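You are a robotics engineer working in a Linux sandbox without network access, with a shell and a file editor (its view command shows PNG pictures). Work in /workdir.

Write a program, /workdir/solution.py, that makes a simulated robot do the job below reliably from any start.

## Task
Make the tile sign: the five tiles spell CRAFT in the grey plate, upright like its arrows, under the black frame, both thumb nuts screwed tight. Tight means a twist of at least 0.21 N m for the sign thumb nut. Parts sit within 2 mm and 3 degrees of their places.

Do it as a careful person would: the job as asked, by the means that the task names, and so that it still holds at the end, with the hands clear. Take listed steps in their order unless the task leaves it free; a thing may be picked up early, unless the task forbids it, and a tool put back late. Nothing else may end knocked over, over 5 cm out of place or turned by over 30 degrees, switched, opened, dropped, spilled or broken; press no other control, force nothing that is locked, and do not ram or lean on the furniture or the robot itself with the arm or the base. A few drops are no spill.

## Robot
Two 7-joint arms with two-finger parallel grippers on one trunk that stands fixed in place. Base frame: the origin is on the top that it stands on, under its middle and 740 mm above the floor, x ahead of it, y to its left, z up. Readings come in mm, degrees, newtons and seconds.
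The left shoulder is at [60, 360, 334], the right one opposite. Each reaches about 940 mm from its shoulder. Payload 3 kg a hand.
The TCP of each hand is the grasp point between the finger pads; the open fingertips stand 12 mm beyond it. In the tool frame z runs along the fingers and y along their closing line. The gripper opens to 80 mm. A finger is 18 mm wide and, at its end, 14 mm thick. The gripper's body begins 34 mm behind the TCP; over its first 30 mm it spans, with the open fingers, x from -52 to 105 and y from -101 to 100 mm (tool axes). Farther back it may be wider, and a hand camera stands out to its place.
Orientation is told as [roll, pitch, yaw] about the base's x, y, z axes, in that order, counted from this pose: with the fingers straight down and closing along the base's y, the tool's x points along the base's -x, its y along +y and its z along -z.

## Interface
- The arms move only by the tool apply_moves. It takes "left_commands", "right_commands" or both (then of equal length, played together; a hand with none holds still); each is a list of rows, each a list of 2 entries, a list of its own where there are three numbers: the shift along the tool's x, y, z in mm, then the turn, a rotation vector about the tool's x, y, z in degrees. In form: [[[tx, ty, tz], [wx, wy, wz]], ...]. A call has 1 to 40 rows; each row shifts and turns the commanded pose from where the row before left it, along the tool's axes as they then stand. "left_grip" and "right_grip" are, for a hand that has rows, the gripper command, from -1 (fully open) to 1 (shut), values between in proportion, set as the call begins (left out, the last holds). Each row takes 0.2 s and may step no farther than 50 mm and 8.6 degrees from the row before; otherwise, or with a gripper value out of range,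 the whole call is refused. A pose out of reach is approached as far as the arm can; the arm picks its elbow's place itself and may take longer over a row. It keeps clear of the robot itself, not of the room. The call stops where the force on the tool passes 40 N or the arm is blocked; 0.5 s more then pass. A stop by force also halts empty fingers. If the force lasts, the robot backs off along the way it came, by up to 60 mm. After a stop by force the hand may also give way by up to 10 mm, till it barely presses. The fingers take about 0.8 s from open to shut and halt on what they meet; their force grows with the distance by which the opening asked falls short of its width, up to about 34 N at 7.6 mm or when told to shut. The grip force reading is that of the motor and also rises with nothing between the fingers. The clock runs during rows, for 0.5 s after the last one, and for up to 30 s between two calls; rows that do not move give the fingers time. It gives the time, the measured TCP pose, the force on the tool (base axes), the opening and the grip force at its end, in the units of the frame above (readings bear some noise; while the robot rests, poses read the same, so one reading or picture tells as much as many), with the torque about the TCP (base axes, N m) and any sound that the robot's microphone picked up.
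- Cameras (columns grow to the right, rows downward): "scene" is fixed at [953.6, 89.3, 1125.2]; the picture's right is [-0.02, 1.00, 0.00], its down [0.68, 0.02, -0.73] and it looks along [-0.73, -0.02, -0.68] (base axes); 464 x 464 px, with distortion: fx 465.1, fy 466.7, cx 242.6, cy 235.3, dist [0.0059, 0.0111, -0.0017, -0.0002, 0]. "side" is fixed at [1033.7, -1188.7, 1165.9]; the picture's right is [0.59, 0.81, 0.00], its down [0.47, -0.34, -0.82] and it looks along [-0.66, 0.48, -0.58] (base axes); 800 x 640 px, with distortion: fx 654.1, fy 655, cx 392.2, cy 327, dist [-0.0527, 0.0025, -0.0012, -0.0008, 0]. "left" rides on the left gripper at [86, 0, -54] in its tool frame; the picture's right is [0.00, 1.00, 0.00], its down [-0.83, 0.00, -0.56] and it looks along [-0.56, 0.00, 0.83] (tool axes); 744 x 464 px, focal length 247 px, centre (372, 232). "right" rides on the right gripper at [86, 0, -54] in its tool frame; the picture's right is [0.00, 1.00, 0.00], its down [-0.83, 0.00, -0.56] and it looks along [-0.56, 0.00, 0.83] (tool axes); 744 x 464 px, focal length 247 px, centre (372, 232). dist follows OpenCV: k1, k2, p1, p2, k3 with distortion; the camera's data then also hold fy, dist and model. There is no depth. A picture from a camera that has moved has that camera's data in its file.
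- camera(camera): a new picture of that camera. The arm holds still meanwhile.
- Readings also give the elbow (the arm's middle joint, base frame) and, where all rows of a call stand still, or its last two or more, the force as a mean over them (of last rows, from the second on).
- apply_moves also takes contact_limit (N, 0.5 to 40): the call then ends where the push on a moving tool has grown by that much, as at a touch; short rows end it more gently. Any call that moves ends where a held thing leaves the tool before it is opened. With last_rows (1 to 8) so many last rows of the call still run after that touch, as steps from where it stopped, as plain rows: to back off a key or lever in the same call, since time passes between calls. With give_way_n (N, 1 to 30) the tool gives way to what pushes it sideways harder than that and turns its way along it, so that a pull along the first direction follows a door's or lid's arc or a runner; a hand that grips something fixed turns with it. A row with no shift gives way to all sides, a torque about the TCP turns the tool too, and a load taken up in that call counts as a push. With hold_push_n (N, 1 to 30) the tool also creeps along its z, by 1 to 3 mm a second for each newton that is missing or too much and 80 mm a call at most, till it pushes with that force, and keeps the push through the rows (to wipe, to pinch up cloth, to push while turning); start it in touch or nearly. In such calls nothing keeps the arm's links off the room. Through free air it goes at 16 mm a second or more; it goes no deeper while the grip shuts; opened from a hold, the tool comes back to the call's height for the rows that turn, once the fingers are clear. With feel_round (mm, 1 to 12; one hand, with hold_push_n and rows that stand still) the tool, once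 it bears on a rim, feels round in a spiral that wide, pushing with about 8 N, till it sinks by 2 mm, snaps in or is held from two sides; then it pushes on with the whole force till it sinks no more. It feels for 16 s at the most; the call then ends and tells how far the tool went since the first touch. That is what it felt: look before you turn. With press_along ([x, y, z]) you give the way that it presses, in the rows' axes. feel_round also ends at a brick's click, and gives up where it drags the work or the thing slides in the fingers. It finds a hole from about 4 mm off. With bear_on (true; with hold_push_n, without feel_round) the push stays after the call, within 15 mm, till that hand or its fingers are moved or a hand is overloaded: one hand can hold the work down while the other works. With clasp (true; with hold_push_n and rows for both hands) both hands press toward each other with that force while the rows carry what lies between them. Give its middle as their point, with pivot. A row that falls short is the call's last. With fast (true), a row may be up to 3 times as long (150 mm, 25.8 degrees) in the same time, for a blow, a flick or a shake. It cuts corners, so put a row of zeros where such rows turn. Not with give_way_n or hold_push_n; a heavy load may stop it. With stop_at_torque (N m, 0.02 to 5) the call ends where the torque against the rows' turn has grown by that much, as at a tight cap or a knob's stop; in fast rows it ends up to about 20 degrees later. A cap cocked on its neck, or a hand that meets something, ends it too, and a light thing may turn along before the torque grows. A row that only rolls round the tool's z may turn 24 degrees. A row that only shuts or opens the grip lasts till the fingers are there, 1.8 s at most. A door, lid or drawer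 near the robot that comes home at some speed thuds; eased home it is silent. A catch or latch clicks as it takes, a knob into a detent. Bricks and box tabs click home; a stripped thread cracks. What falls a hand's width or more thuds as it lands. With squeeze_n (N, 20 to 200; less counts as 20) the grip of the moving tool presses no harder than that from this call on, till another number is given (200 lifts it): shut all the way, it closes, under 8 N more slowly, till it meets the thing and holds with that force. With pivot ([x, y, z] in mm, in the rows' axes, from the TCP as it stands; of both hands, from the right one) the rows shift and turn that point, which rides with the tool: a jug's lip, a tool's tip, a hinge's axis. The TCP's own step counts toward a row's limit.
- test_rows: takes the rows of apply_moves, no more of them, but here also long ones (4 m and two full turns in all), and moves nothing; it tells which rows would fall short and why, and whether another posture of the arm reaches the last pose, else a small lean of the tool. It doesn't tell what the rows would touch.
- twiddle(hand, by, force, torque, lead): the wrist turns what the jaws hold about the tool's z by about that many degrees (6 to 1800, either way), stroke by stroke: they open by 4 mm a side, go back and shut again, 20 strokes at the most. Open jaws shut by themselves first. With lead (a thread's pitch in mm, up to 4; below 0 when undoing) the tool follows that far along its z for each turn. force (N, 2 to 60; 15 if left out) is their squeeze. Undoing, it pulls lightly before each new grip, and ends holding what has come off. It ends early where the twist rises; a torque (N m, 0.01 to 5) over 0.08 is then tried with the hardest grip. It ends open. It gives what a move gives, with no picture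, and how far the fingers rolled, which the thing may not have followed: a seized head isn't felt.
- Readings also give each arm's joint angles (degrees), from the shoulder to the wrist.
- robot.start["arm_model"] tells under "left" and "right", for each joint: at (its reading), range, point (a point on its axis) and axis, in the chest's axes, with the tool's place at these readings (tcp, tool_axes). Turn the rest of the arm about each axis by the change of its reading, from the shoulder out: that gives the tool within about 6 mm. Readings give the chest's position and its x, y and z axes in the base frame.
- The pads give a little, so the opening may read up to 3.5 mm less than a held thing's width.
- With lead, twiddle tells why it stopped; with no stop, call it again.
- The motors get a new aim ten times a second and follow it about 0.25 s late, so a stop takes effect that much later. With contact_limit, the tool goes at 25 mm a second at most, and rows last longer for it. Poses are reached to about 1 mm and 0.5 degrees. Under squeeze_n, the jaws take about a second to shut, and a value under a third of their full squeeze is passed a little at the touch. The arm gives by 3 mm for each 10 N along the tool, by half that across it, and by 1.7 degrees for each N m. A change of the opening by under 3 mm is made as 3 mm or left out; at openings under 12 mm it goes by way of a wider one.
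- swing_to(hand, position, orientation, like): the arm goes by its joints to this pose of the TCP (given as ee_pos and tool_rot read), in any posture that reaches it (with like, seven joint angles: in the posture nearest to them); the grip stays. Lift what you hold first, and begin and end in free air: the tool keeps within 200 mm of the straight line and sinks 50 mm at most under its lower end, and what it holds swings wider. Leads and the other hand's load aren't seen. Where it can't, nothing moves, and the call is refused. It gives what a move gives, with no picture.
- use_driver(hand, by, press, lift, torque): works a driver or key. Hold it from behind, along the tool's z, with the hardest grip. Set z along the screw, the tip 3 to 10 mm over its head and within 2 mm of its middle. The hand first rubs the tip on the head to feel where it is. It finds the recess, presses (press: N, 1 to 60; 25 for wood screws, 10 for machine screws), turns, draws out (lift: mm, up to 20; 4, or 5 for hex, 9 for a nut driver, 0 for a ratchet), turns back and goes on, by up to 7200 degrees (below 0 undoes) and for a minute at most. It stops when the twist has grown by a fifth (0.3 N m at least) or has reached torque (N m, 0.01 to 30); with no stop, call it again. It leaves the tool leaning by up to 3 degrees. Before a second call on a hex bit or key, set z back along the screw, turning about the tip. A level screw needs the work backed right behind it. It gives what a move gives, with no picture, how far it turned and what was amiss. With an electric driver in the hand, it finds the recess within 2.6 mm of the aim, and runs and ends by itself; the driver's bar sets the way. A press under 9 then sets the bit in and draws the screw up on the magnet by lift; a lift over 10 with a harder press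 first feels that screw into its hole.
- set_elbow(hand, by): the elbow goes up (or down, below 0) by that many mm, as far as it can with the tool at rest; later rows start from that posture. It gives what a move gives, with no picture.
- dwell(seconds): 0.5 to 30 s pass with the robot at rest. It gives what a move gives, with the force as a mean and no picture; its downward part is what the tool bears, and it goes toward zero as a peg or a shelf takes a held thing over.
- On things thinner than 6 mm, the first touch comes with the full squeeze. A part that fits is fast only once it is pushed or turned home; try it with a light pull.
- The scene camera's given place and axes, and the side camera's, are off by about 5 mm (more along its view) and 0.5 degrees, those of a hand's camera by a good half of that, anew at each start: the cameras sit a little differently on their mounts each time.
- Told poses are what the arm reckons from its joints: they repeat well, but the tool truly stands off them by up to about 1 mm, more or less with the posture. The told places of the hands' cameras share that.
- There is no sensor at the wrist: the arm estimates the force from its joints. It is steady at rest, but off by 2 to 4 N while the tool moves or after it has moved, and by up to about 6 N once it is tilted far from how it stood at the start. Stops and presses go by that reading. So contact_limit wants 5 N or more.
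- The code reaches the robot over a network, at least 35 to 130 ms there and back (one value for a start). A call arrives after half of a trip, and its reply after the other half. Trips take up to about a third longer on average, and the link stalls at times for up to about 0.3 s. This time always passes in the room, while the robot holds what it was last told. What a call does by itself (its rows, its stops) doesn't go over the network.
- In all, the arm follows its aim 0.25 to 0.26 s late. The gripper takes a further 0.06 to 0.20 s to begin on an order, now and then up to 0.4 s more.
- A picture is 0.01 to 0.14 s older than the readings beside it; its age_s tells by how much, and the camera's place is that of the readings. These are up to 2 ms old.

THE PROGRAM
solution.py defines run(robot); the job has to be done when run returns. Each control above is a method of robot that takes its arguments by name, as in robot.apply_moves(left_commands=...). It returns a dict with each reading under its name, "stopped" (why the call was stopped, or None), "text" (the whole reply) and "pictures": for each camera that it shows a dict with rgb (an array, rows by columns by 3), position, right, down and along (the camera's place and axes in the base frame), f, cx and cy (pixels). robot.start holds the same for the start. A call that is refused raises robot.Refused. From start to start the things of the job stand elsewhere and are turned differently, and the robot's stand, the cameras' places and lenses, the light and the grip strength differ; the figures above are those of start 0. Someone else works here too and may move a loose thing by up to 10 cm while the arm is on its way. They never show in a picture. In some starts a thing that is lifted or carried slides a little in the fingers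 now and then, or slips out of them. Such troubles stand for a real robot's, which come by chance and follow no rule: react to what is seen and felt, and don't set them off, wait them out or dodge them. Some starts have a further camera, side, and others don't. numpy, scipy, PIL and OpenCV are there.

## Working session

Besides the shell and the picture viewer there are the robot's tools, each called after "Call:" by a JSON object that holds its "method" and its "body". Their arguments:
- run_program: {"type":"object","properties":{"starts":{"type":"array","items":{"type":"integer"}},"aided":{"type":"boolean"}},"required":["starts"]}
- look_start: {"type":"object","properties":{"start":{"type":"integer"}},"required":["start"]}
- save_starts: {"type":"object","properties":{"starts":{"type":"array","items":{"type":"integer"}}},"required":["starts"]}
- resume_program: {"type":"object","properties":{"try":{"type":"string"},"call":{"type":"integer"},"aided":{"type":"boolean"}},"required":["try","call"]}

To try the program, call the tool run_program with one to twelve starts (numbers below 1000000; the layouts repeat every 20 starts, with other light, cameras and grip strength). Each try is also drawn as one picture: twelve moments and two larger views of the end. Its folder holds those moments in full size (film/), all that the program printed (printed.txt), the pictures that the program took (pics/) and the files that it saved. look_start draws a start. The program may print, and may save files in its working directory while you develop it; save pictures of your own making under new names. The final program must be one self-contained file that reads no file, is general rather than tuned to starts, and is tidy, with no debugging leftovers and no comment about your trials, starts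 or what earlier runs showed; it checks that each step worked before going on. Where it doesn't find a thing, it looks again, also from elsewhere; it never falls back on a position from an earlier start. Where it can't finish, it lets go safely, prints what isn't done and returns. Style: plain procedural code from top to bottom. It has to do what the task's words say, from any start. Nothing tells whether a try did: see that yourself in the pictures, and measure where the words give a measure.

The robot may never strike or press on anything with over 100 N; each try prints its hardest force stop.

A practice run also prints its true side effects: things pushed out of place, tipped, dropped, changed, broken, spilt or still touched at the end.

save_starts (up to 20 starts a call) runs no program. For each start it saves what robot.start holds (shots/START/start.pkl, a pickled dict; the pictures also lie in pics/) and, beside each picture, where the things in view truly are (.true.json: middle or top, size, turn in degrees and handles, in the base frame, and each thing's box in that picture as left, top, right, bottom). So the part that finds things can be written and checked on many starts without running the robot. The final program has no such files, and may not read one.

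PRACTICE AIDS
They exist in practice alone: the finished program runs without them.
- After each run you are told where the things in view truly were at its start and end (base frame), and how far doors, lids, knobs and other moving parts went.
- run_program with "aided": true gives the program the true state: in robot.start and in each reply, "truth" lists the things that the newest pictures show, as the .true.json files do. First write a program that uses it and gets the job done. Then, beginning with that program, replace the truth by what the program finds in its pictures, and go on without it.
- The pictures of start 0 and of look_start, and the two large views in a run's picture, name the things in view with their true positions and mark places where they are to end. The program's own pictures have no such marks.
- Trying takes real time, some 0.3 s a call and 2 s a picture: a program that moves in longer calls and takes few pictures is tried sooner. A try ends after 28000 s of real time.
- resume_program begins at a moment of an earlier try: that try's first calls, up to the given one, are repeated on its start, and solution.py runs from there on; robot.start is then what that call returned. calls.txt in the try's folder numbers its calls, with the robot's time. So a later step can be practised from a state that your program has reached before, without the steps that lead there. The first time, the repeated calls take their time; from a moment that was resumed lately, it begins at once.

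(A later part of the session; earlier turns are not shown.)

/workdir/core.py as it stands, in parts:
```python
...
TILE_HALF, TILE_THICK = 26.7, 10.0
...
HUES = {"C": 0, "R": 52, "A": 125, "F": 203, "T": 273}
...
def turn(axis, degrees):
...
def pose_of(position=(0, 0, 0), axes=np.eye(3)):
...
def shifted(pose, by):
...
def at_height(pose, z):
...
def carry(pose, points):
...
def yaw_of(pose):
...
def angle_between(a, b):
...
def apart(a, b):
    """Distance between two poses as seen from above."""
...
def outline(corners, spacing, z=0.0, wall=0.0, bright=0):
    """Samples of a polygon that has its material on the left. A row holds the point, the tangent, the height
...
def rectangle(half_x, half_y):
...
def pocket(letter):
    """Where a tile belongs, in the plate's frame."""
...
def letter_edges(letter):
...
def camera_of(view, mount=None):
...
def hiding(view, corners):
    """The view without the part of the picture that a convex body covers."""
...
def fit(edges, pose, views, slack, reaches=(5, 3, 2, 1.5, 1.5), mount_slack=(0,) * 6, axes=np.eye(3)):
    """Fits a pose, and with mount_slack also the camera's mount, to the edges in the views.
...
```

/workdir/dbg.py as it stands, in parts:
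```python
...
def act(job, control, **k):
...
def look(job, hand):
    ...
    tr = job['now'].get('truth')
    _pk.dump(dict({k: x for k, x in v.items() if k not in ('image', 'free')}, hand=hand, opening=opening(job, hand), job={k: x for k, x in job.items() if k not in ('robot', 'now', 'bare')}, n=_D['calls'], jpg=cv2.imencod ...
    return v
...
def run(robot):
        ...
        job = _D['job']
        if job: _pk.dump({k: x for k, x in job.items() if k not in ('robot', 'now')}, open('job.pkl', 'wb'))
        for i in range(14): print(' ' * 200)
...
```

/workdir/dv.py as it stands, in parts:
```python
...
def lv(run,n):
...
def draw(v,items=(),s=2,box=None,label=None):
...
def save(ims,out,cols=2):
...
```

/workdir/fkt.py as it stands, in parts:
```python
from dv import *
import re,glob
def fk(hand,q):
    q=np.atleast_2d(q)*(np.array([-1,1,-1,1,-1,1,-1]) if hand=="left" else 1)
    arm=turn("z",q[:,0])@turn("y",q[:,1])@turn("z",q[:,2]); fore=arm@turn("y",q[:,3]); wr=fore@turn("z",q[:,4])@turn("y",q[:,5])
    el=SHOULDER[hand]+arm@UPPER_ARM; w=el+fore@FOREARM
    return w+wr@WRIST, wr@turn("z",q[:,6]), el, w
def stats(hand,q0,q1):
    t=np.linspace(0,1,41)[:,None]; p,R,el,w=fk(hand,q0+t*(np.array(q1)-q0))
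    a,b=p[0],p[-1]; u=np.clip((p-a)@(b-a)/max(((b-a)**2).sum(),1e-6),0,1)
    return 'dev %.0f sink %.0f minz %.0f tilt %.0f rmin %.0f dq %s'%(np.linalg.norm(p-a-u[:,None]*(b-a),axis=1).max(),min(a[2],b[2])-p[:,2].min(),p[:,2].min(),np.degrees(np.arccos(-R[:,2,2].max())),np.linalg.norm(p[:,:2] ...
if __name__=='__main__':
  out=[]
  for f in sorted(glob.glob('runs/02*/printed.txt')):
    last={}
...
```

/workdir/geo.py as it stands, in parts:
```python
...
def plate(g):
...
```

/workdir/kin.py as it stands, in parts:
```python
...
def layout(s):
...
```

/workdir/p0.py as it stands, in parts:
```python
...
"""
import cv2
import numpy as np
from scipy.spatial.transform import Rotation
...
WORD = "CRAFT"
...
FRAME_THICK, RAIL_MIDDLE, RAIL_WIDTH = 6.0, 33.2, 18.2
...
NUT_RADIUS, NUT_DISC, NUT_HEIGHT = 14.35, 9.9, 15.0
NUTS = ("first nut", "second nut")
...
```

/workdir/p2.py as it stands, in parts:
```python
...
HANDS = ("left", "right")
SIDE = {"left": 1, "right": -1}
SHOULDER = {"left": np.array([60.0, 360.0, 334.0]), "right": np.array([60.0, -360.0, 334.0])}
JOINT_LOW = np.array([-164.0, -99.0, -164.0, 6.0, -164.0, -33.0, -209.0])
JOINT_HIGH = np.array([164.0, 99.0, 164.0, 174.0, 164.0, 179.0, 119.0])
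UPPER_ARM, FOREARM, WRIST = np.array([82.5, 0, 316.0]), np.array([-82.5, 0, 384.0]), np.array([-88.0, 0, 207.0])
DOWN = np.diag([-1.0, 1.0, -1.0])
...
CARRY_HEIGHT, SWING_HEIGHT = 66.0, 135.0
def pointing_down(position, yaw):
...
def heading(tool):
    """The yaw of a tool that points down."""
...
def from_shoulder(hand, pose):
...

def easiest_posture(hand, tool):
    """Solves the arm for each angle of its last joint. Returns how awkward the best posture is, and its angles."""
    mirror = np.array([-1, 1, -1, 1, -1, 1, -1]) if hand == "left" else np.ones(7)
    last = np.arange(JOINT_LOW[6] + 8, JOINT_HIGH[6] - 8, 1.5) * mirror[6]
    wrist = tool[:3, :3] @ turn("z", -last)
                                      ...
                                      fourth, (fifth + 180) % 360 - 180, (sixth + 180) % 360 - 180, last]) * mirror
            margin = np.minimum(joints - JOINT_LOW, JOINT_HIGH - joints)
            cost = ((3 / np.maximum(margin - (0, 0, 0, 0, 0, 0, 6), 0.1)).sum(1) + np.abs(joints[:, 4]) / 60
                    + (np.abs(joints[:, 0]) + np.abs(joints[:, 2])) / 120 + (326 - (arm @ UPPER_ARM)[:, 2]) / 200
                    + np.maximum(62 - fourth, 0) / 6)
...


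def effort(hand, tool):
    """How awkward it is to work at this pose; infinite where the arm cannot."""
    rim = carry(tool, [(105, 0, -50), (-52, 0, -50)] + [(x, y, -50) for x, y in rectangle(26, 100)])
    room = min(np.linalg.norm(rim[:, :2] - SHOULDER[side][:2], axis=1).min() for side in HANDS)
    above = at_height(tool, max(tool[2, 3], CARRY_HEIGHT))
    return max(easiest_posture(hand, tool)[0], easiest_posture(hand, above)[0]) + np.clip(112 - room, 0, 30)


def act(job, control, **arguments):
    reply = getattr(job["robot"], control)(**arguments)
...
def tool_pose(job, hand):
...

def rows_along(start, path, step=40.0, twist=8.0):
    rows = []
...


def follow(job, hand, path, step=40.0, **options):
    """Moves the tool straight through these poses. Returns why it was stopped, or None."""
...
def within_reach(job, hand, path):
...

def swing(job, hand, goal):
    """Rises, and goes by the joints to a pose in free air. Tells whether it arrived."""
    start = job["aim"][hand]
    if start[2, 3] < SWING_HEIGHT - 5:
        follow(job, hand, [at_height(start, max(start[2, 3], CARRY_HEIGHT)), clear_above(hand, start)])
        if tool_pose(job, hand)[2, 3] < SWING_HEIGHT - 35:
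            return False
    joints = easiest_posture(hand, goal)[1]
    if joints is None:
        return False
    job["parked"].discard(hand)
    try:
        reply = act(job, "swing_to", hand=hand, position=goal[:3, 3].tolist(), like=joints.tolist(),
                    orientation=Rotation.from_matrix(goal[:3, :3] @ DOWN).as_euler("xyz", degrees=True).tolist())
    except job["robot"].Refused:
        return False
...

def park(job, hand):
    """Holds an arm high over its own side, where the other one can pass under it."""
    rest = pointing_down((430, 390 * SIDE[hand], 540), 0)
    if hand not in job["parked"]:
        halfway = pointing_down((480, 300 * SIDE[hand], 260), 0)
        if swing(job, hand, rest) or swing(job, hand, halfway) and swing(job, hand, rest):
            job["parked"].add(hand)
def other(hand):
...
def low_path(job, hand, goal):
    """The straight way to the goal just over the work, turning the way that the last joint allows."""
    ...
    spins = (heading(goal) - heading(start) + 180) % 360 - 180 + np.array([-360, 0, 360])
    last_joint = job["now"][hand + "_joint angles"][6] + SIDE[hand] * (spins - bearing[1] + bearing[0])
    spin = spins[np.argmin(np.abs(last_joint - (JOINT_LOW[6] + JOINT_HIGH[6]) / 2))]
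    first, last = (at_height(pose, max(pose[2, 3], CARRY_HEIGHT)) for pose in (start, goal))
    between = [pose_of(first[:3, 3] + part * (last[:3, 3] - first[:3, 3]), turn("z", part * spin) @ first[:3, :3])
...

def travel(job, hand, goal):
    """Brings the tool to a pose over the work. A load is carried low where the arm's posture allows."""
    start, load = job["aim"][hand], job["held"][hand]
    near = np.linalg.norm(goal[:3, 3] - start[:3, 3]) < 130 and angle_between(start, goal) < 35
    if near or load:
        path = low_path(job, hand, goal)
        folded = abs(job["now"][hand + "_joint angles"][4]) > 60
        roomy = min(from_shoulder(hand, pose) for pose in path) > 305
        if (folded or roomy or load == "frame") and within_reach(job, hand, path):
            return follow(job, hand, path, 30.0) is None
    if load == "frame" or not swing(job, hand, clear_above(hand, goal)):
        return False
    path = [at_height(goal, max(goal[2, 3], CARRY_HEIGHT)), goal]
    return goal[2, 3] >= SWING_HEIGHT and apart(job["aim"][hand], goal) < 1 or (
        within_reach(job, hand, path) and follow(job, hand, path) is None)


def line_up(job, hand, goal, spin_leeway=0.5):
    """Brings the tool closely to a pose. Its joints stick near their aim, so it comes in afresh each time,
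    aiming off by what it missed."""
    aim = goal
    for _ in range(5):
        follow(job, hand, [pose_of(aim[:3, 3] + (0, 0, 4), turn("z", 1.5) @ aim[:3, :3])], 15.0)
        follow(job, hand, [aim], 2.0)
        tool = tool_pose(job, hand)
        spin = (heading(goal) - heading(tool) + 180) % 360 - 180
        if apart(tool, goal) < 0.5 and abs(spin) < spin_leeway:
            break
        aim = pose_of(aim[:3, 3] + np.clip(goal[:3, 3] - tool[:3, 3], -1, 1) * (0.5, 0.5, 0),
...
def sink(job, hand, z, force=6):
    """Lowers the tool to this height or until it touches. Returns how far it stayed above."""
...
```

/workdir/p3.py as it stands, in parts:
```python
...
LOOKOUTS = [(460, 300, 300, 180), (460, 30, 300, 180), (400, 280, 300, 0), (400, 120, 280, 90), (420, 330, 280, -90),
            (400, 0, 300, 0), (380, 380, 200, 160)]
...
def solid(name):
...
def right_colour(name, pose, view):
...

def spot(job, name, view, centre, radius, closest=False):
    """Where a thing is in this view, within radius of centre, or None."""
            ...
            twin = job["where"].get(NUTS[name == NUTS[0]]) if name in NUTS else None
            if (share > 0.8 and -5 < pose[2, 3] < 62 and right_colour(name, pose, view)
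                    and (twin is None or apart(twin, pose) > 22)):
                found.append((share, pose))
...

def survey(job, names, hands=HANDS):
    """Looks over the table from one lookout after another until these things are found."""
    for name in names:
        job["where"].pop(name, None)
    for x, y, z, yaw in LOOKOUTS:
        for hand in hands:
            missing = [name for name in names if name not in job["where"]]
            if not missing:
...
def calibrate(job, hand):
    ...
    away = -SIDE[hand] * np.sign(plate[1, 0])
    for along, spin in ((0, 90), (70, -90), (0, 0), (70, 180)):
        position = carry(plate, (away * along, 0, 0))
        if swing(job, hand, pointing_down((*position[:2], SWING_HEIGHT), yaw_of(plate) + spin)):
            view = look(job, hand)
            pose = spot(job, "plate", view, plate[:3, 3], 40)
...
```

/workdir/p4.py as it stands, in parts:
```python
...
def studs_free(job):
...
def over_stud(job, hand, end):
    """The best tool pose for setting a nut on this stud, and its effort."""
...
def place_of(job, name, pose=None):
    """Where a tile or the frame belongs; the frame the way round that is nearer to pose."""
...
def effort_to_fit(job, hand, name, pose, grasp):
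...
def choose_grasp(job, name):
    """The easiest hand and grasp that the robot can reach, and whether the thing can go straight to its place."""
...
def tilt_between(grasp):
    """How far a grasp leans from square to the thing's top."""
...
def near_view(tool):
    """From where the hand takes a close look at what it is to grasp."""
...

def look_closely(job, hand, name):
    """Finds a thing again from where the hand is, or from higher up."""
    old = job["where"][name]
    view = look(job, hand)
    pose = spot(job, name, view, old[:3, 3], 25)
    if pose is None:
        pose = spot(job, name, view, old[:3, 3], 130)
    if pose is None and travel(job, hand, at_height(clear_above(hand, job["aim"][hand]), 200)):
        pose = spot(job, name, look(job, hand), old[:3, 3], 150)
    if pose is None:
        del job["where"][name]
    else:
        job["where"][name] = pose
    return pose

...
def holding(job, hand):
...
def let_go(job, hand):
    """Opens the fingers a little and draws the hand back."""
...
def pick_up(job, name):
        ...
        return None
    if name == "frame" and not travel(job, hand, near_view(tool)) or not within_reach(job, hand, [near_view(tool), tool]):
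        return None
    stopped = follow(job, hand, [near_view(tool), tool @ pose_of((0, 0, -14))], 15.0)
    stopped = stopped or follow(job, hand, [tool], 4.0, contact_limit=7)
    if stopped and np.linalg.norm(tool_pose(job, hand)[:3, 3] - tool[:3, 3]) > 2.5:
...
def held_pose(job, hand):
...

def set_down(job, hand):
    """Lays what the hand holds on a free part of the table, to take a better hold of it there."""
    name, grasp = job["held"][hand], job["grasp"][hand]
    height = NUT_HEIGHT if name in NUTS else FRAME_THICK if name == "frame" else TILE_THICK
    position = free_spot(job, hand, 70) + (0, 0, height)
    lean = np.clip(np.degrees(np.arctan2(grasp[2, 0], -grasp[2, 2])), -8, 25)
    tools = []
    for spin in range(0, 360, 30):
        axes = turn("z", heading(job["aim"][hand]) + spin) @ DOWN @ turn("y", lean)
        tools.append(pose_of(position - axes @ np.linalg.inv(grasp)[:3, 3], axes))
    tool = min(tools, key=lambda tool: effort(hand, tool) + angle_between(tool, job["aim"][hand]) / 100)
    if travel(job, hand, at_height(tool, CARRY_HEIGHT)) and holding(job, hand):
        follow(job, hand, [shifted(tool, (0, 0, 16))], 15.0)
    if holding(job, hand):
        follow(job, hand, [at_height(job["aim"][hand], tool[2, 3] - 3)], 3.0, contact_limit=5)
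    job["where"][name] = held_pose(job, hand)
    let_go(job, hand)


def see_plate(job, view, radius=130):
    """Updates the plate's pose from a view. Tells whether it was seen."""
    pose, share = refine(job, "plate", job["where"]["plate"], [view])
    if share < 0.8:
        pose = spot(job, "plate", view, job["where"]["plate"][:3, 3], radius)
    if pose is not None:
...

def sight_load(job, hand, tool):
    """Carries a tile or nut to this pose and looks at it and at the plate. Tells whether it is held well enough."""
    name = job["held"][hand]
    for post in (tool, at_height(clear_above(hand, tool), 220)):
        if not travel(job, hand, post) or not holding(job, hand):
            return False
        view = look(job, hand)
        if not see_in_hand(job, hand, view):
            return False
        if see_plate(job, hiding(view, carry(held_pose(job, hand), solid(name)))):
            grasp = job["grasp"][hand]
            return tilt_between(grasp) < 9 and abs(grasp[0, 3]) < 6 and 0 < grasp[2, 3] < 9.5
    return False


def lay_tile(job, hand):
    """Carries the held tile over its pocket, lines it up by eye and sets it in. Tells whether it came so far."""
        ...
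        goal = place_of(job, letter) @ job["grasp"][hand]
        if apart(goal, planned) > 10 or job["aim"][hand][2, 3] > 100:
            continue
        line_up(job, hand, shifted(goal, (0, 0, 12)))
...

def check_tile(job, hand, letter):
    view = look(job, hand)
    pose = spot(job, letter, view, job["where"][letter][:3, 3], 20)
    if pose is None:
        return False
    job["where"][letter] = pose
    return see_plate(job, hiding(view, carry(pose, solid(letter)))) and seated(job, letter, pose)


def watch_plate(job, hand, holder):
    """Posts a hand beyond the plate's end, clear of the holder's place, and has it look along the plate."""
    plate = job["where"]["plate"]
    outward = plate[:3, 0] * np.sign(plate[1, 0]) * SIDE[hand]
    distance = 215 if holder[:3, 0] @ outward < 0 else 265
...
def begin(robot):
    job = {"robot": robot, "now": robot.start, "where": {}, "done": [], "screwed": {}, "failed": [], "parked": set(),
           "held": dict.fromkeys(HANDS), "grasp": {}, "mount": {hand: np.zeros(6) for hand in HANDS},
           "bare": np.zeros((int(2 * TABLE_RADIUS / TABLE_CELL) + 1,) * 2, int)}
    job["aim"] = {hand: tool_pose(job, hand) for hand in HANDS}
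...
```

View /workdir/v/a.png

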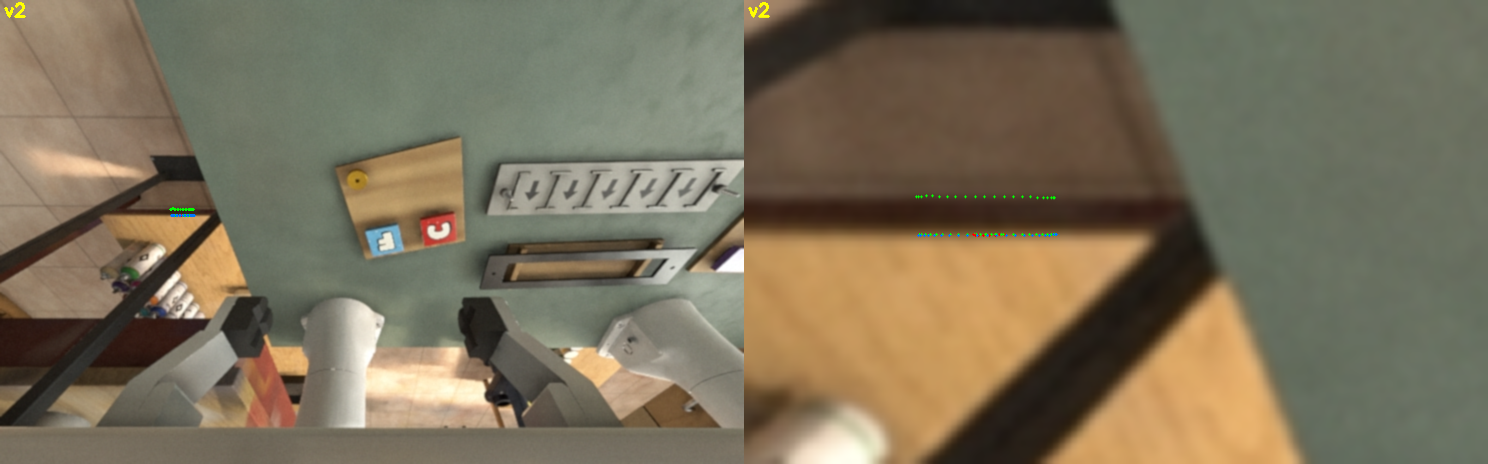

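```bash
cd /workdir && cat > t32.py <<'E'
from dv import *
import glob,re
ims=[]
for run in ('021_start1','021_start0','008_start8','007_start8'):
  for n in re.findall(r'see_in_hand +\w+ v(\d+)',open(f'runs/{run}/printed.txt').read())[:9]:
    v,d=lv(run,int(n)); job=d['job']; hand=d['hand']; name=job['held'][hand]
    if name not in HUES: continue
    exp=v['tool']@np.linalg.inv(job['grasp'][hand]); axes=v['tool'][:3,:3]
    o=[]
    for e in (letter_edges(name),outline(rectangle(TILE_HALF,TILE_HALF),2.0,wall=TILE_THICK-0.6),outline(rectangle(26.9,26.9),2.0,z=-0.3,wall=TILE_THICK-0.6)):
        p,_,sh,c=fit(e,exp,[v],(4,1,3,.2,5,.2),(6,4,2,1.5,1.5),axes=axes)
        g=np.linalg.inv(p)@v['tool']; o.append('%s t%.1f %.2f %d'%(g[:3,3],np.degrees(np.arctan2(g[2,0],-g[2,2])),sh,c))
    print(run,n,name,' | '.join(o))
    if len(ims)<6: ims.append(draw(v,[(e,p)],2,(250,220,500,400)))
save(ims,'a.png',3)
E
python3 t32.py; python3 - <<'E'
import sys; sys.path.insert(0,'/workdir')
import os; os.chdir('/workdir')
from kin import layout
for s in range(20):
    print(s,[(t['name'],t['tilt'],t['centre'][2]) for t in layout(s) if t['tilt']>2])
E
```

```text
021_start1 35 C [0.35 0.27 4.27] t0.2 1.00 37 | [0.66 0.16 4.22] t-0.6 0.67 8 | [0.79 0.58 3.73] t-1.0 0.45 5
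021_start1 59 R [0.29 0.45 4.69] t1.5 0.38 14 | [-1.69  1.    3.35] t-1.4 0.40 4 | [-1.3   1.09  3.29] t-1.5 0.40 4
021_start1 80 R [0.18 0.2  5.18] t0.3 0.98 34 | [ 2.26 -0.51  3.62] t-1.4 0.40 4 | [ 1.96 -0.57  3.47] t-1.6 0.36 4
021_start1 131 A [-0.74  0.24  5.03] t-1.1 0.21 6 | [-1.48  0.76  4.25] t-0.9 0.64 7 | [-1.31  0.95  3.98] t-1.1 0.70 8
021_start1 151 A [-0.75  0.34  5.19] t0.1 1.00 29 | [0.17 0.56 4.7 ] t-1.3 0.45 5 | [-0.07  0.8   4.51] t-1.4 0.58 7
021_start1 171 F [0.28 0.27 4.69] t-0.1 1.00 44 | [ 1.81 -0.65  3.38] t-1.4 0.64 7 | [ 1.46 -0.78  3.28] t-1.6 0.64 7
008_start8 35 C [-0.95 -0.59  3.41] t0.1 1.00 37 | [-2.82 -1.58  2.18] t-1.6 0.82 9 | [-2.5  -1.69  2.06] t-1.7 0.82 9
008_start8 38 C [-0.48 -0.44  3.38] t0.1 1.00 37 | [-2.83 -1.63  1.73] t-1.6 0.80 8 | [-2.61 -1.81  1.54] t-1.8 0.78 7
008_start8 57 R [ 1.11 -0.5   4.61] t0.2 1.00 34 | [-1.08 -1.22  3.16] t-1.2 0.80 8 | [-0.72 -1.33  3.05] t-1.4 0.80 8
008_start8 60 R [ 0.93 -0.39  4.4 ] t0.2 1.00 34 | [-1.74 -1.49  2.6 ] t-1.4 0.78 9 | [-1.44  0.73  2.45] t-1.5 0.44 4
008_start8 80 A [ 0.7  -0.72  3.22] t0.5 1.00 29 | [ 1.52 -0.86  2.79] t-1.0 0.22 2 | [ 1.17 -0.94  2.68] t-1.2 0.30 3
008_start8 83 A [ 0.7  -0.62  3.06] t0.4 1.00 29 | [ 3.19 -1.39  1.48] t-1.8 0.67 6 | [ 2.84 -0.02  1.37] t-2.0 0.44 4
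008_start8 105 F [-0.12 -0.4   3.1 ] t0.2 1.00 44 | [-2.31 -1.37  1.73] t-1.5 0.78 7 | [-1.97 -1.45  1.62] t-1.6 0.78 7
008_start8 108 F [-0.46 -0.93  3.19] t0.2 1.00 44 | [-3.04  0.41  1.52] t-1.5 0.50 4 | [-2.48  0.42  1.56] t-1.5 0.67 5
008_start8 131 T [ 1.46 -0.58  2.55] t0.8 0.97 37 | [ 2.33 -1.29  2.16] t-0.5 0.80 8 | [ 1.95 -1.37  2.08] t-0.6 0.73 8
0 []
1 []
2 []
3 []
4 []
5 []
6 []
7 []
8 []
9 [('sign thumb nut', 43, 12.0)]
10 []
11 []
12 []
13 []
14 []
15 []
16 []
17 []
18 [('sign thumb nut', 48, 13.0)]
19 [('sign thumb nut', 36, 11.0)]
```

View /workdir/v/a.png

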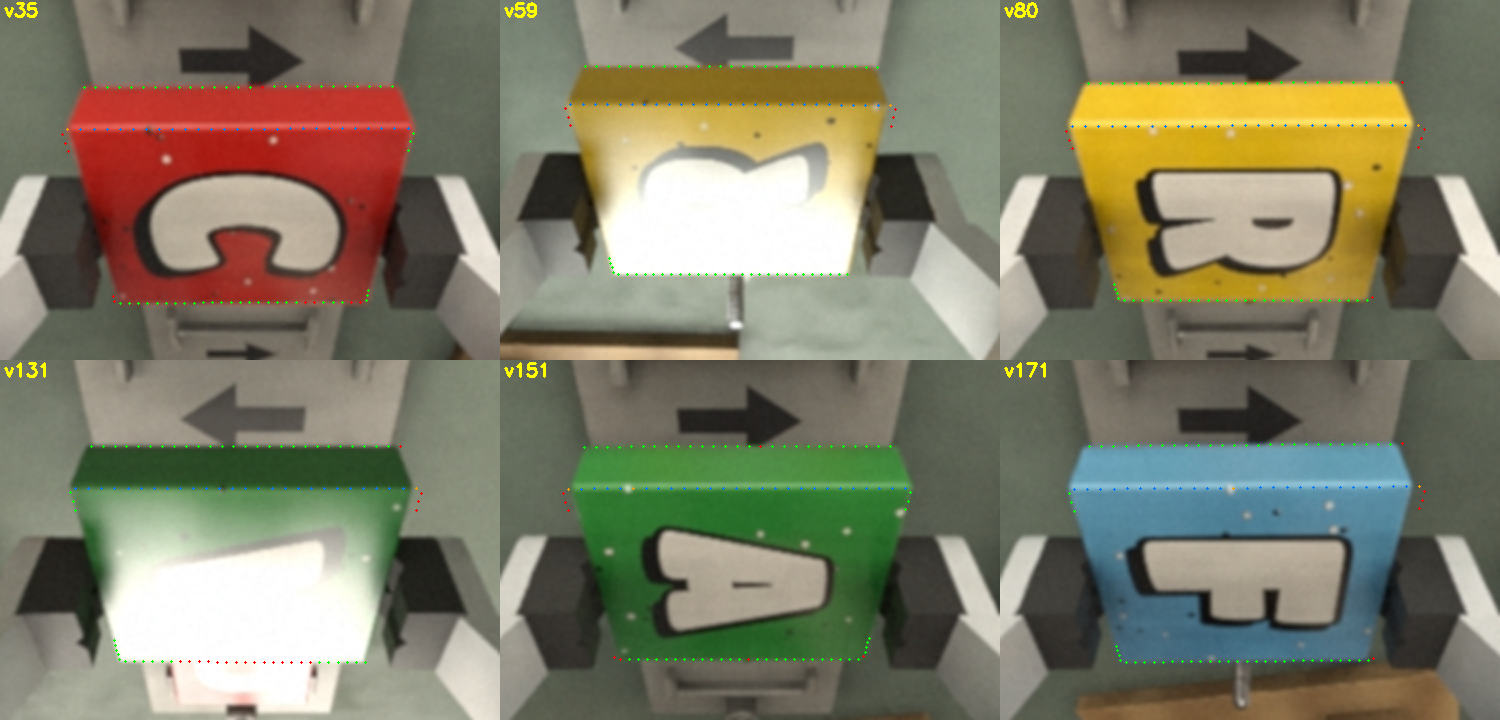

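```bash
cd /workdir && cp p2.py p2_old.py && python3 - <<'E'
import re
def sub(f,a,b,n=1):
    s=open(f).read(); assert s.count(a)>=1,(f,a); assert n==0 or s.count(a)==n,(f,a,s.count(a)); open(f,'w').write(s.replace(a,b))
def fn(f,name,new):
    s=open(f).read(); m=re.search(r'^def %s\(.*?(?=^\S|\Z)'%name,s,re.S|re.M); assert m,name
    open(f,'w').write(s[:m.start()]+(new.strip('\n')+'\n\n\n' if new else '')+s[m.end():])
open('ed.py','w').write('''import re
def sub(f,a,b,n=1):
    s=open(f).read(); assert s.count(a)>=1,(f,a); assert n==0 or s.count(a)==n,(f,a,s.count(a)); open(f,'w').write(s.replace(a,b))
def fn(f,name,new):
    s=open(f).read(); m=re.search(r'^def %s\\(.*?(?=^\\S|\\Z)'%name,s,re.S|re.M); assert m,name
    tail=s[m.end():]
    open(f,'w').write(s[:m.start()]+(new.strip('\\n')+('\\n\\n\\n' if tail else '\\n') if new else '')+tail)
''')
E
python3 - <<'E'
import os; os.chdir('/workdir')
import sys; sys.path.insert(0,'/workdir')
from ed import *
f='p2.py'
sub(f,'''JOINT_LOW =''','''MIRROR = {"left": np.array([-1, 1, -1, 1, -1, 1, -1]), "right": np.ones(7)}
JOINT_LOW =''')
sub(f,'''    mirror = np.array([-1, 1, -1, 1, -1, 1, -1]) if hand == "left" else np.ones(7)
''','''    mirror = MIRROR[hand]
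''')
sub(f,'''            margin = np.minimum(joints - JOINT_LOW, JOINT_HIGH - joints)
            cost = ((3 / np.maximum(margin - (0, 0, 0, 0, 0, 0, 6), 0.1)).sum(1) + np.abs(joints[:, 4]) / 60
''','''            margin = np.minimum(joints - JOINT_LOW, JOINT_HIGH - joints) - (0, 0, 0, 2.5, 0, 0, 6)
            cost = ((3 / np.maximum(margin, 0.1)).sum(1) + np.abs(joints[:, 4]) / 60
''')
sub(f,'''def easiest_posture(hand, tool):''','''def tool_at(hand, joints):
    joints = joints * MIRROR[hand]
    arm = turn("ZYZ", joints[:3])
    forearm = arm @ turn("y", joints[3])
    wrist = forearm @ turn("ZY", joints[4:6])
    return pose_of(SHOULDER[hand] + arm @ UPPER_ARM + forearm @ FOREARM + wrist @ WRIST, wrist @ turn("z", joints[6]))


def folded(joints):
    """Whether the wrist is doubled back, as it has to be close to the arm's own foot."""
    return abs(joints[4]) > 90


def lifted(tool, z=CARRY_HEIGHT):
    return at_height(tool, max(tool[2, 3], z))


def easiest_posture(hand, tool):''')
fn(f,'effort','''
def effort(hand, tool):
    """How awkward it is to work at this pose; infinite where the arm cannot."""
    if from_shoulder(hand, tool @ pose_of((0, 0, -100))) < 212:
        return np.inf
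    rim = carry(tool, [(105, 0, -50), (-52, 0, -50)] + [(x, y, -50) for x, y in rectangle(26, 100)])
    room = min(np.linalg.norm(rim[:, :2] - SHOULDER[side][:2], axis=1).min() for side in HANDS)
    return max(easiest_posture(hand, tool)[0], easiest_posture(hand, lifted(tool))[0]) + np.clip(112 - room, 0, 30)
''')
sub(f,'''def rows_along(''','''def posture(job, hand):
    return np.array(job["now"][hand + "_joint angles"])


def rows_along(''')
fn(f,'clear_above','''
def clear_above(hand, tool, joints):
    """The nearest pose from which the arm can swing in a posture of this kind: high enough and off both feet."""
    outward, off_other = (np.append(tool[:2, 3] - SHOULDER[side][:2], 0) / from_shoulder(side, tool)
                          for side in (hand, other(hand)))
    tool = lifted(tool, SWING_HEIGHT)
    while from_shoulder(other(hand), tool) < 280:
        tool = shifted(tool, 10 * off_other - 5 * outward)
    for pose in (shifted(tool, distance * outward) for distance in range(0, 130, 10)):
        there = easiest_posture(hand, pose)[1]
        if there is not None and folded(there) == folded(joints) and there[3] < 168 and there[5] > -28:
            return pose
    return tool


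def go_by_joints(job, hand, goal, joints, halvings=3):
    """Swings to a pose in about this posture. A way that the robot refuses is taken in halves."""
    try:
        return not act(job, "swing_to", hand=hand, position=goal[:3, 3].tolist(), like=joints.tolist(), orientation=(
            Rotation.from_matrix(goal[:3, :3] @ DOWN).as_euler("xyz", degrees=True).tolist()))["stopped"]
    except job["robot"].Refused:
        middle = (posture(job, hand) + joints) / 2
        return (halvings > 0 and go_by_joints(job, hand, lifted(tool_at(hand, middle), SWING_HEIGHT), middle, halvings - 1)
                and go_by_joints(job, hand, goal, joints, halvings - 1))
''')
fn(f,'swing','''
def swing(job, hand, goal):
    """Rises, and goes by the joints to a pose in free air. Tells whether it arrived."""
    start, joints = job["aim"][hand], easiest_posture(hand, goal)[1]
    if joints is None:
        return False
    if start[2, 3] < SWING_HEIGHT - 5:
        follow(job, hand, [lifted(start), clear_above(hand, start, posture(job, hand))])
        if tool_pose(job, hand)[2, 3] < SWING_HEIGHT - 35:
            return False
    job["parked"].discard(hand)
    arrived = go_by_joints(job, hand, goal, joints) and np.linalg.norm(tool_pose(job, hand)[:3, 3] - goal[:3, 3]) < 6
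    job["aim"][hand] = goal if arrived else tool_pose(job, hand)
    return arrived
''')
fn(f,'park','''
def park(job, hand):
    """Holds an arm high over its own side, where the other one can pass under it."""
    if hand not in job["parked"] and swing(job, hand, pointing_down((430, 390 * SIDE[hand], 540), 0)):
        job["parked"].add(hand)
''')
sub(f,'job["now"][hand + "_joint angles"][6] +','posture(job, hand)[6] +')
sub(f,'first, last = (at_height(pose, max(pose[2, 3], CARRY_HEIGHT)) for pose in (start, goal))','first, last = lifted(start), lifted(goal)')
fn(f,'travel','''
def travel(job, hand, goal):
    """Brings the tool to a pose over the work. A load is carried low where the arm's posture allows."""
    start, load, joints = job["aim"][hand], job["held"][hand], easiest_posture(hand, lifted(goal))[1]
    if joints is None:
        return False
    path = low_path(job, hand, goal)
    near = np.linalg.norm(goal[:3, 3] - start[:3, 3]) < 130 and angle_between(start, goal) < 60
    roomy = min(from_shoulder(hand, pose) for pose in path) > 295
    alike = folded(joints) == folded(posture(job, hand))
    if (load == "frame" or alike and (near or load and roomy)) and within_reach(job, hand, path):
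        return follow(job, hand, path, 30.0) is None
    above, path = clear_above(hand, goal, joints), [lifted(goal), goal]
    if load == "frame" or not swing(job, hand, above):
        return False
    return np.allclose(above, goal) or within_reach(job, hand, path) and follow(job, hand, path) is None


def viewpoints(hand, tool):
    """This pose, then others for when glare hides a thing or it is out of view: turned, and higher up."""
    yield tool
    turned = [pose_of(tool[:3, 3], turn("z", spin) @ tool[:3, :3]) for spin in (50, -50)]
    for pose in sorted(turned, key=lambda pose: effort(hand, pose)):
        if effort(hand, pose) < 10:
            yield pose
            break
    yield clear_above(hand, lifted(tool, 210), np.zeros(7))
''')
f='p3.py'
sub(f,'def spot(job, name, view, centre, radius, closest=False):','def spot(job, name, view, centre, radius):')
sub(f,'''            if (share > 0.8 and -5 < pose[2, 3] < 62 and right_colour(name, pose, view)
''','''            sight = camera_of(view)[0] - pose[:3, 3]
            face_on = sight @ pose[:3, 2] > 0.25 * np.linalg.norm(sight)
            if (share > 0.8 and -5 < pose[2, 3] < 62 and face_on and right_colour(name, pose, view)
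''')
sub(f,'''    for x, y, z, yaw in LOOKOUTS:
        for hand in hands:
''','''    for x, y, z, yaw in np.roll(LOOKOUTS, -next(job["surveys"]), 0):
        for hand in HANDS:
''')
sub(f,'def survey(job, names, hands=HANDS):','def survey(job, names):')
sub(f,'''"""Looks over the table from one lookout after another until these things are found."""''','''"""Looks over the table from one lookout after another, each time from a new one, until these things are found."""''')
sub(f,'''    for along, spin in ((0, 90), (70, -90), (0, 0), (70, 180)):
        position = carry(plate, (away * along, 0, 0))
        if swing(job, hand, pointing_down((*position[:2], SWING_HEIGHT), yaw_of(plate) + spin)):
''','''    rounds = [[pointing_down((*carry(plate, (away * along, 0, 0))[:2], SWING_HEIGHT), yaw_of(plate) + spin + offset)
               for along, spin in ((0, 90), (70, 0), (70, -90), (0, 180))] for offset in (0, 22, -22, 45)]
    for post in min(rounds, key=lambda posts: sum(min(effort(hand, post), 20) for post in posts)):
        if swing(job, hand, post):
''')
sub('p0.py','import cv2\n','import itertools\n\nimport cv2\n')
f='p4.py'
sub(f,'''"done": [], "screwed": {}, "failed": [], "parked": set(),
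''','''"done": [], "screwed": {}, "failed": [], "parked": set(),
           "surveys": itertools.count(),
''')
fn(f,'look_closely','''
def look_closely(job, hand, name):
    """Finds a thing again from where the hand is, or from nearby. Forgets its place if it is not found."""
    old = job["where"].pop(name)
    for post in viewpoints(hand, job["aim"][hand]):
        if post is job["aim"][hand] or travel(job, hand, post):
            view = look(job, hand)
            for radius in (25, 140):
                pose = spot(job, name, view, old[:3, 3], radius)
                if pose is not None:
                    job["where"][name] = pose
                    return pose
    return None
''')
sub(f,'''    if name == "frame" and not travel(job, hand, near_view(tool)) or not within_reach(job, hand, [near_view(tool), tool]):
        return None
    stopped = follow(job, hand, [near_view(tool), tool @ pose_of((0, 0, -14))], 15.0)
''','''    if not travel(job, hand, near_view(tool)) or not within_reach(job, hand, [tool]):
        return None
    stopped = follow(job, hand, [tool @ pose_of((0, 0, -14))], 15.0)
''')
fn(f,'set_down','''
def set_down(job, hand):
    """Lays what the hand holds on a free part of the table, or else back where it came from."""
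    name, grasp = job["held"][hand], job["grasp"][hand]
    height = NUT_HEIGHT if name in NUTS else FRAME_THICK if name == "frame" else TILE_THICK
    position = free_spot(job, hand, 70) + (0, 0, height)
    lean = np.clip(np.degrees(np.arctan2(grasp[2, 0], -grasp[2, 2])), -8, 25)
    tools = []
    for spin in range(0, 360, 30):
        axes = turn("z", heading(job["aim"][hand]) + spin) @ DOWN @ turn("y", lean)
        tools.append(pose_of(position - axes @ np.linalg.inv(grasp)[:3, 3], axes))
    tools.sort(key=lambda tool: effort(hand, tool) + angle_between(tool, job["aim"][hand]) / 100)
    for tool in ([] if name == "frame" else tools[:3]) + [job["where"][name] @ grasp]:
        if not holding(job, hand) or travel(job, hand, lifted(tool)):
            break
    if holding(job, hand) and apart(job["aim"][hand], tool) < 3:
        follow(job, hand, [shifted(tool, (0, 0, 16))], 15.0)
    for _ in range(3):
        before = tool_pose(job, hand)[2, 3]
        if not holding(job, hand) or sink(job, hand, tool[2, 3] - 3) < 5 or before - tool_pose(job, hand)[2, 3] < 1.5:
            break
    job["where"][name] = held_pose(job, hand)
    let_go(job, hand)
''')
fn(f,'sight_load','''
def sight_load(job, hand, tool):
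    """Carries a tile or nut to this pose and looks at it and at the plate. Tells whether it is held well enough."""
    name, load_seen, plate_seen = job["held"][hand], False, False
    for post in viewpoints(hand, tool):
        if not travel(job, hand, post) or not holding(job, hand):
            return False
        view = look(job, hand)
        load_seen = see_in_hand(job, hand, view) or load_seen
        plate_seen = plate_seen or see_plate(job, hiding(view, carry(held_pose(job, hand), solid(name))))
        if load_seen and plate_seen:
            grasp = job["grasp"][hand]
            return (tilt_between(grasp) < 9 and abs(grasp[0, 3]) < 6 and 0 < grasp[2, 3] < 9.5
                    and (post is tool or travel(job, hand, tool) and holding(job, hand)))
    return False
''')
sub(f,'''        if apart(goal, planned) > 10 or job["aim"][hand][2, 3] > 100:
''','''        if apart(goal, planned) > 10:
''',2)
fn(f,'check_tile','''
def check_tile(job, hand, letter):
    """Tells whether the tile lies in its pocket."""
    for post in viewpoints(hand, job["aim"][hand]):
        if post is job["aim"][hand] or travel(job, hand, post):
            view = look(job, hand)
            pose = spot(job, letter, view, job["where"][letter][:3, 3], 20)
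            if pose is not None:
                job["where"][letter] = pose
                if see_plate(job, hiding(view, carry(pose, solid(letter)))):
                    return seated(job, letter, pose)
    return False
''')
E
sed -i "s/x for k, x in job.items() if k not in ('robot', 'now', 'bare')/x for k, x in job.items() if k not in ('robot', 'now', 'bare', 'surveys')/; s/if k not in ('robot', 'now')}/if k not in ('robot', 'now', 'surveys')}/" dbg.py
./mk.sh && cat > t33.py <<'E'
from dv import *
from kin import layout
N={'red':'C','yellow':'R','green':'A','blue':'F','purple':'T'}
def world(s):
    W={};k=0
    for t in layout(s):
        if 'board' in t['name']: continue
        c=np.array(t['centre'],float); n=t['name']
        if 'tile' in n: W[N[n.split()[0]]]=pose_of(c+(0,0,5),turn('z',t['yaw']))
        elif 'nut' in n: W[NUTS[k]]=pose_of(c+(0,0,7.5)); k+=1
        elif 'frame' in n: W['frame']=pose_of(c+(0,0,3),turn('z',t['yaw']))
        else: W['plate']=pose_of((*c[:2],11),turn('z',t['yaw']))
    return W
if __name__=='__main__':
  park=lambda *a:None; some_posture_reaches=lambda *a:True
  import dv; dv.park=park; dv.some_posture_reaches=some_posture_reaches
  for s in range(20):
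    job={'where':world(s),'failed':[],'parked':set(),'held':dict.fromkeys(HANDS),'screwed':{},'done':[]}; o=[]
    for n in [*WORD,'frame',*NUTS]:
        r=choose_grasp(job,n)
        if r is None: o.append(n+':NONE'); continue
        h,g,d=r; tool=job['where'][n]@g; c,q=easiest_posture(h,near_view(tool)); up=clear_above(h,tool,q)
        o.append('%s:%s%s%s %.1f+%.1f%s'%(n[:3],h[0],'F' if folded(q) else '','' if d else '!',effort(h,tool),min(effort_to_fit(job,h,n,job['where'][n],g),99),' >%.0f'%apart(up,tool) if apart(up,tool)>1 else ''))
        if n in HUES or n=='frame': job['where'][n]=place_of(job,n,job['where'][n])
        else: job['screwed'][n]=min(studs_free(job),key=lambda e:over_stud(job,h,e)[0]); del job['where'][n]
    print(s,' | '.join(o))
E
python3 t33.py
```

```text
0 C:r 1.8+2.0 >116 | R:l 1.6+1.1 >23 | A:l 2.0+1.9 >123 | F:r! 2.4+1.3 >112 | T:l! 1.6+1.1 >113 | fra:l 1.2+1.0 | fir:l 2.1+1.1 | sec:lF 3.7+1.7
1 C:r 1.4+0.9 | R:r 3.8+0.9 >50 | A:rF 3.6+1.0 | F:r 1.7+1.1 >33 | T:l 11.8+1.0 >98 | fra:r 1.2+1.0 | fir:r 1.6+0.8 >20 | sec:l 0.8+0.8
2 C:r 2.6+1.4 >20 | R:r 1.8+1.3 >32 | A:l 0.8+1.2 | F:l 2.8+1.2 | T:l 0.9+1.2 | fra:l 1.0+1.1 | fir:lF 3.6+1.2 | sec:rF 3.6+1.3
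3 C:l 2.6+1.2 | R:r 1.5+1.2 >24 | A:l 1.2+1.2 >10 | F:r 3.1+2.5 >30 | T:l 1.0+1.4 | fra:r 1.0+1.1 | fir:r 1.9+1.1 >85 | sec:l 2.0+1.4 >92
4 C:r 3.5+1.3 >50 | R:r 1.7+1.3 >45 | A:l 2.0+1.2 >20 | F:l 3.1+1.2 | T:l 1.1+1.3 >10 | fra:l 1.0+1.1 | fir:l 0.9+1.2 | sec:rF 3.5+1.3
5 C:r 1.5+1.3 >20 | R:r 1.7+1.3 >56 | A:l 2.9+1.2 >30 | F:r 3.0+1.2 >30 | T:l 1.5+1.3 >20 | fra:l 1.0+1.1 | fir:r 4.5+1.3 >107 | sec:l 1.9+1.2 >85
6 C:r 1.8+1.0 >44 | R:l 1.7+1.2 | A:l 1.9+1.9 >120 | F:r 3.0+1.2 >56 | T:l 1.6+0.9 >60 | fra:l 1.1+1.1 | fir:l 3.3+0.8 >9 | sec:l 0.8+1.3
7 C:r 2.1+1.0 >69 | R:r 1.0+1.1 | A:l 1.7+1.0 >45 | F:lF 3.6+0.9 | T:l 1.4+0.9 | fra:l 1.1+1.0 | fir:l 1.9+0.7 >122 | sec:l 0.9+1.1 >10
8 C:l 2.1+1.2 | R:r 1.4+1.2 | A:l 1.3+1.2 >10 | F:r 2.8+3.2 >30 | T:l 0.9+1.4 | fra:r 0.9+1.1 | fir:r 1.8+1.1 >55 | sec:l 2.8+1.4 >56
9 C:r 1.9+1.0 >54 | R:l 1.6+1.1 | A:l 2.3+1.0 >39 | F:lF 3.7+1.0 | T:l 1.6+0.9 >58 | fra:l 1.1+1.0 | fir:r 3.0+0.8 >30 | sec:r 2.0+1.4
10 C:lF 3.6+1.1 | R:l 1.4+1.0 | A:l 1.8+0.9 >58 | F:lF 3.5+0.9 | T:l 1.4+0.9 >39 | fra:r 1.3+1.3 >14 | fir:r 1.0+0.9 | sec:l 0.8+0.8
11 C:r 2.1+1.0 >70 | R:r 1.2+1.1 >10 | A:l 1.8+1.0 >80 | F:lF 3.6+0.9 | T:l 1.4+0.9 >25 | fra:l 1.1+0.9 | fir:l 1.9+0.9 >31 | sec:l 2.2+1.1 >20
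12 C:r 3.5+1.1 >65 | R:r 1.0+1.2 | A:l 1.6+0.9 >48 | F:lF 3.5+0.9 | T:l 1.3+0.8 | fra:l 1.6+0.9 >10 | fir:l 1.7+0.7 | sec:l 1.4+1.0 >20
13 C:lF 3.7+1.1 | R:r 1.0+1.2 | A:l 1.6+0.9 >35 | F:lF 3.5+0.9 | T:l 1.3+0.9 | fra:r 1.3+1.3 >14 | fir:l 1.7+0.8 | sec:l 2.3+1.0 >20
14 C:l 2.5+1.1 | R:r 1.5+1.1 | A:r 2.0+1.3 | F:r 2.6+3.5 >30 | T:l 0.9+1.5 | fra:r 1.0+1.1 | fir:r 1.8+1.1 >65 | sec:l 3.4+1.4 >74
15 C:l 2.1+1.4 | R:l 3.1+1.3 >10 | A:l 1.1+1.2 | F:r 2.6+1.2 >20 | T:l 0.9+1.6 | fra:r 1.0+1.1 | fir:r 1.8+1.1 >64 | sec:l 2.0+1.4 >93
16 C:r 1.8+0.9 >56 | R:l 1.7+1.2 | A:l 3.1+1.1 >74 | F:r 2.3+1.2 >47 | T:l 3.2+0.9 >79 | fra:r 1.1+1.0 | fir:r 0.8+0.7 | sec:r 2.0+1.2
17 C:r 2.2+1.1 >29 | R:r 1.0+1.1 | A:l 1.7+1.0 >57 | F:lF 3.7+0.9 | T:l 1.4+1.0 >12 | fra:l 1.2+0.9 | fir:r 0.8+0.9 | sec:l 0.8+1.2
18 C:r 3.1+1.2 >30 | R:r 1.4+1.2 >12 | A:r 1.8+1.2 | F:r 3.5+2.0 >50 | T:l 1.0+1.4 | fra:r 1.0+1.1 | fir:r 1.9+1.1 >120 | sec:l 1.9+1.4 >95
19 C:r 1.4+0.9 | R:l 2.0+1.3 | A:rF 3.7+1.0 | F:r 1.6+1.0 >47 | T:l 14.9+1.0 >95 | fra:r 1.1+1.0 | fir:l 1.7+0.9 >68 | sec:r 1.4+0.8
```

Call:
{"method": "run_program", "body": {"starts": [0,1], "aided": true}}

```text
start 0: the program ran to its end; ended at 688 s after 522 calls; force stops 1, the hardest at 40 N; side effects: none; picture: runs/025_start0/film.png
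truly, at the start (base frame, mm): sign plate middle [345.0, 45.0, 19.0], turned 90.0 degrees; purple letter tile middle [207.0, -268.0, 20.0], turned 105.0 degrees; green letter tile middle [229.0, -355.0, 20.0], turned -165.0 degrees; yellow letter tile middle [294.0, -245.0, 20.0], turned 105.0 degrees; red letter tile middle [229.0, 299.0, 20.0], turned -6.0 degrees; blue letter tile middle [238.0, 388.0, 20.0], turned 84.0 degrees; sign frame middle [196.0, 17.0, 23.0], turned 97.0 degrees; sign thumb nut middle [351.0, -348.0, 16.0], turned 149.0 degrees; sign thumb nut middle [312.0, 401.0, 16.0], turned 23.0 degrees; right tile board middle [278.0, 339.0, 8.0], turned 84.0 degrees
truly, at the end (base frame, mm): sign plate middle [345.0, 45.0, 19.0], turned 90.0 degrees; purple letter tile middle [344.0, 160.0, 16.0], turned 90.0 degrees; green letter tile middle [346.0, 44.0, 16.0], turned 90.0 degrees; yellow letter tile middle [346.0, -13.0, 16.0], turned 90.0 degrees; red letter tile middle [346.0, -72.0, 16.0], turned 91.0 degrees; blue letter tile middle [345.0, 103.0, 16.0], turned 90.0 degrees; sign frame middle [220.0, 27.0, 16.0], turned 97.0 degrees; sign thumb nut middle [351.0, -348.0, 16.0], turned 149.0 degrees; sign thumb nut middle [312.0, 401.0, 16.0], turned 23.0 degrees; first print browser page middle [237.0, 742.0, 553.0], turned to -44.0 degrees (shut -55.0, open 55.0)
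truly, parts that move: first print browser page turns from -55 (shut) to 55 (open) degrees: -44 at the start, -44 to -44 on the way, -44 at the end
                                      
                                                                                                                                                                                                        
                                                                                                                                                                                                        
                                                                                                                                                                                                        
                                                                                                                                                                                                        
                                                                                                                                                                                                        
                                                                                                                                                                                                        
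                                                                                                                                                                                                        
                                                                                                                                                                                                        
                                                                                                                                                                                                        
                                                                                                                                                                                                        
                                                                                                                                                                                                        
                                                                                                                                                                                                        
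END ['C', 'R', 'A', 'F', 'T'] {} 522 calls 570 s

start 1: the program ran to its end; ended at 981 s after 980 calls; force stops 0; side effects: none; picture: runs/025_start1/film.png
truly, at the start (base frame, mm): sign plate middle [388.0, -65.0, 19.0], turned 91.0 degrees; purple letter tile middle [259.0, -363.0, 20.0], turned 89.0 degrees; green letter tile middle [257.0, -453.0, 20.0], turned 179.0 degrees; yellow letter tile middle [349.0, -365.0, 20.0], turned 89.0 degrees; red letter tile middle [320.0, 186.0, 20.0], turned 14.0 degrees; blue letter tile middle [298.0, 273.0, 20.0], turned 104.0 degrees; sign frame middle [234.0, -89.0, 23.0], turned 93.0 degrees; sign thumb nut middle [360.0, -477.0, 16.0], turned -134.0 degrees; sign thumb nut middle [405.0, 316.0, 16.0], turned -116.0 degrees; left tile board middle [303.0, -409.0, 8.0], turned 89.0 degrees; right tile board middle [353.0, 241.0, 8.0], turned 104.0 degrees
truly, at the end (base frame, mm): sign plate middle [388.0, -65.0, 19.0], turned 91.0 degrees; purple letter tile middle [385.0, 50.0, 16.0], turned 92.0 degrees; green letter tile middle [388.0, -65.0, 16.0], turned 91.0 degrees; yellow letter tile middle [390.0, -124.0, 16.0], turned 92.0 degrees; red letter tile middle [391.0, -181.0, 16.0], turned 92.0 degrees; blue letter tile middle [386.0, -7.0, 16.0], turned 92.0 degrees; sign frame middle [230.0, -88.0, 23.0], turned 92.0 degrees; sign thumb nut middle [360.0, -477.0, 16.0], turned -134.0 degrees; sign thumb nut middle [405.0, 316.0, 16.0], turned -116.0 degrees; first print browser page middle [287.0, 642.0, 553.0], turned to -44.0 degrees (shut -55.0, open 55.0); second print browser page middle [304.0, 707.0, 553.0], turned to -36.0 degrees (shut -55.0, open 55.0)
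truly, parts that move: first print browser page turns from -55 (shut) to 55 (open) degrees: -44 at the start, -44 to -44 on the way, -44 at the end; second print browser page turns from -55 (shut) to 55 (open) degrees: -36 at the start, -36 to -36 on the way, -36 at the end
                                      
                                                                                                                                                                                                        
                                                                                                                                                                                                        
                                                                                                                                                                                                        
                                                                                                                                                                                                        
                                                                                                                                                                                                        
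                                                                                                                                                                                                        
                                                                                                                                                                                                        
                                                                                                                                                                                                        
                                                                                                                                                                                                        
                                                                                                                                                                                                        
                                                                                                                                                                                                        
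                                                                                                                                                                                                        
END ['C', 'R', 'A', 'F', 'T'] {} 980 calls 945 s
```

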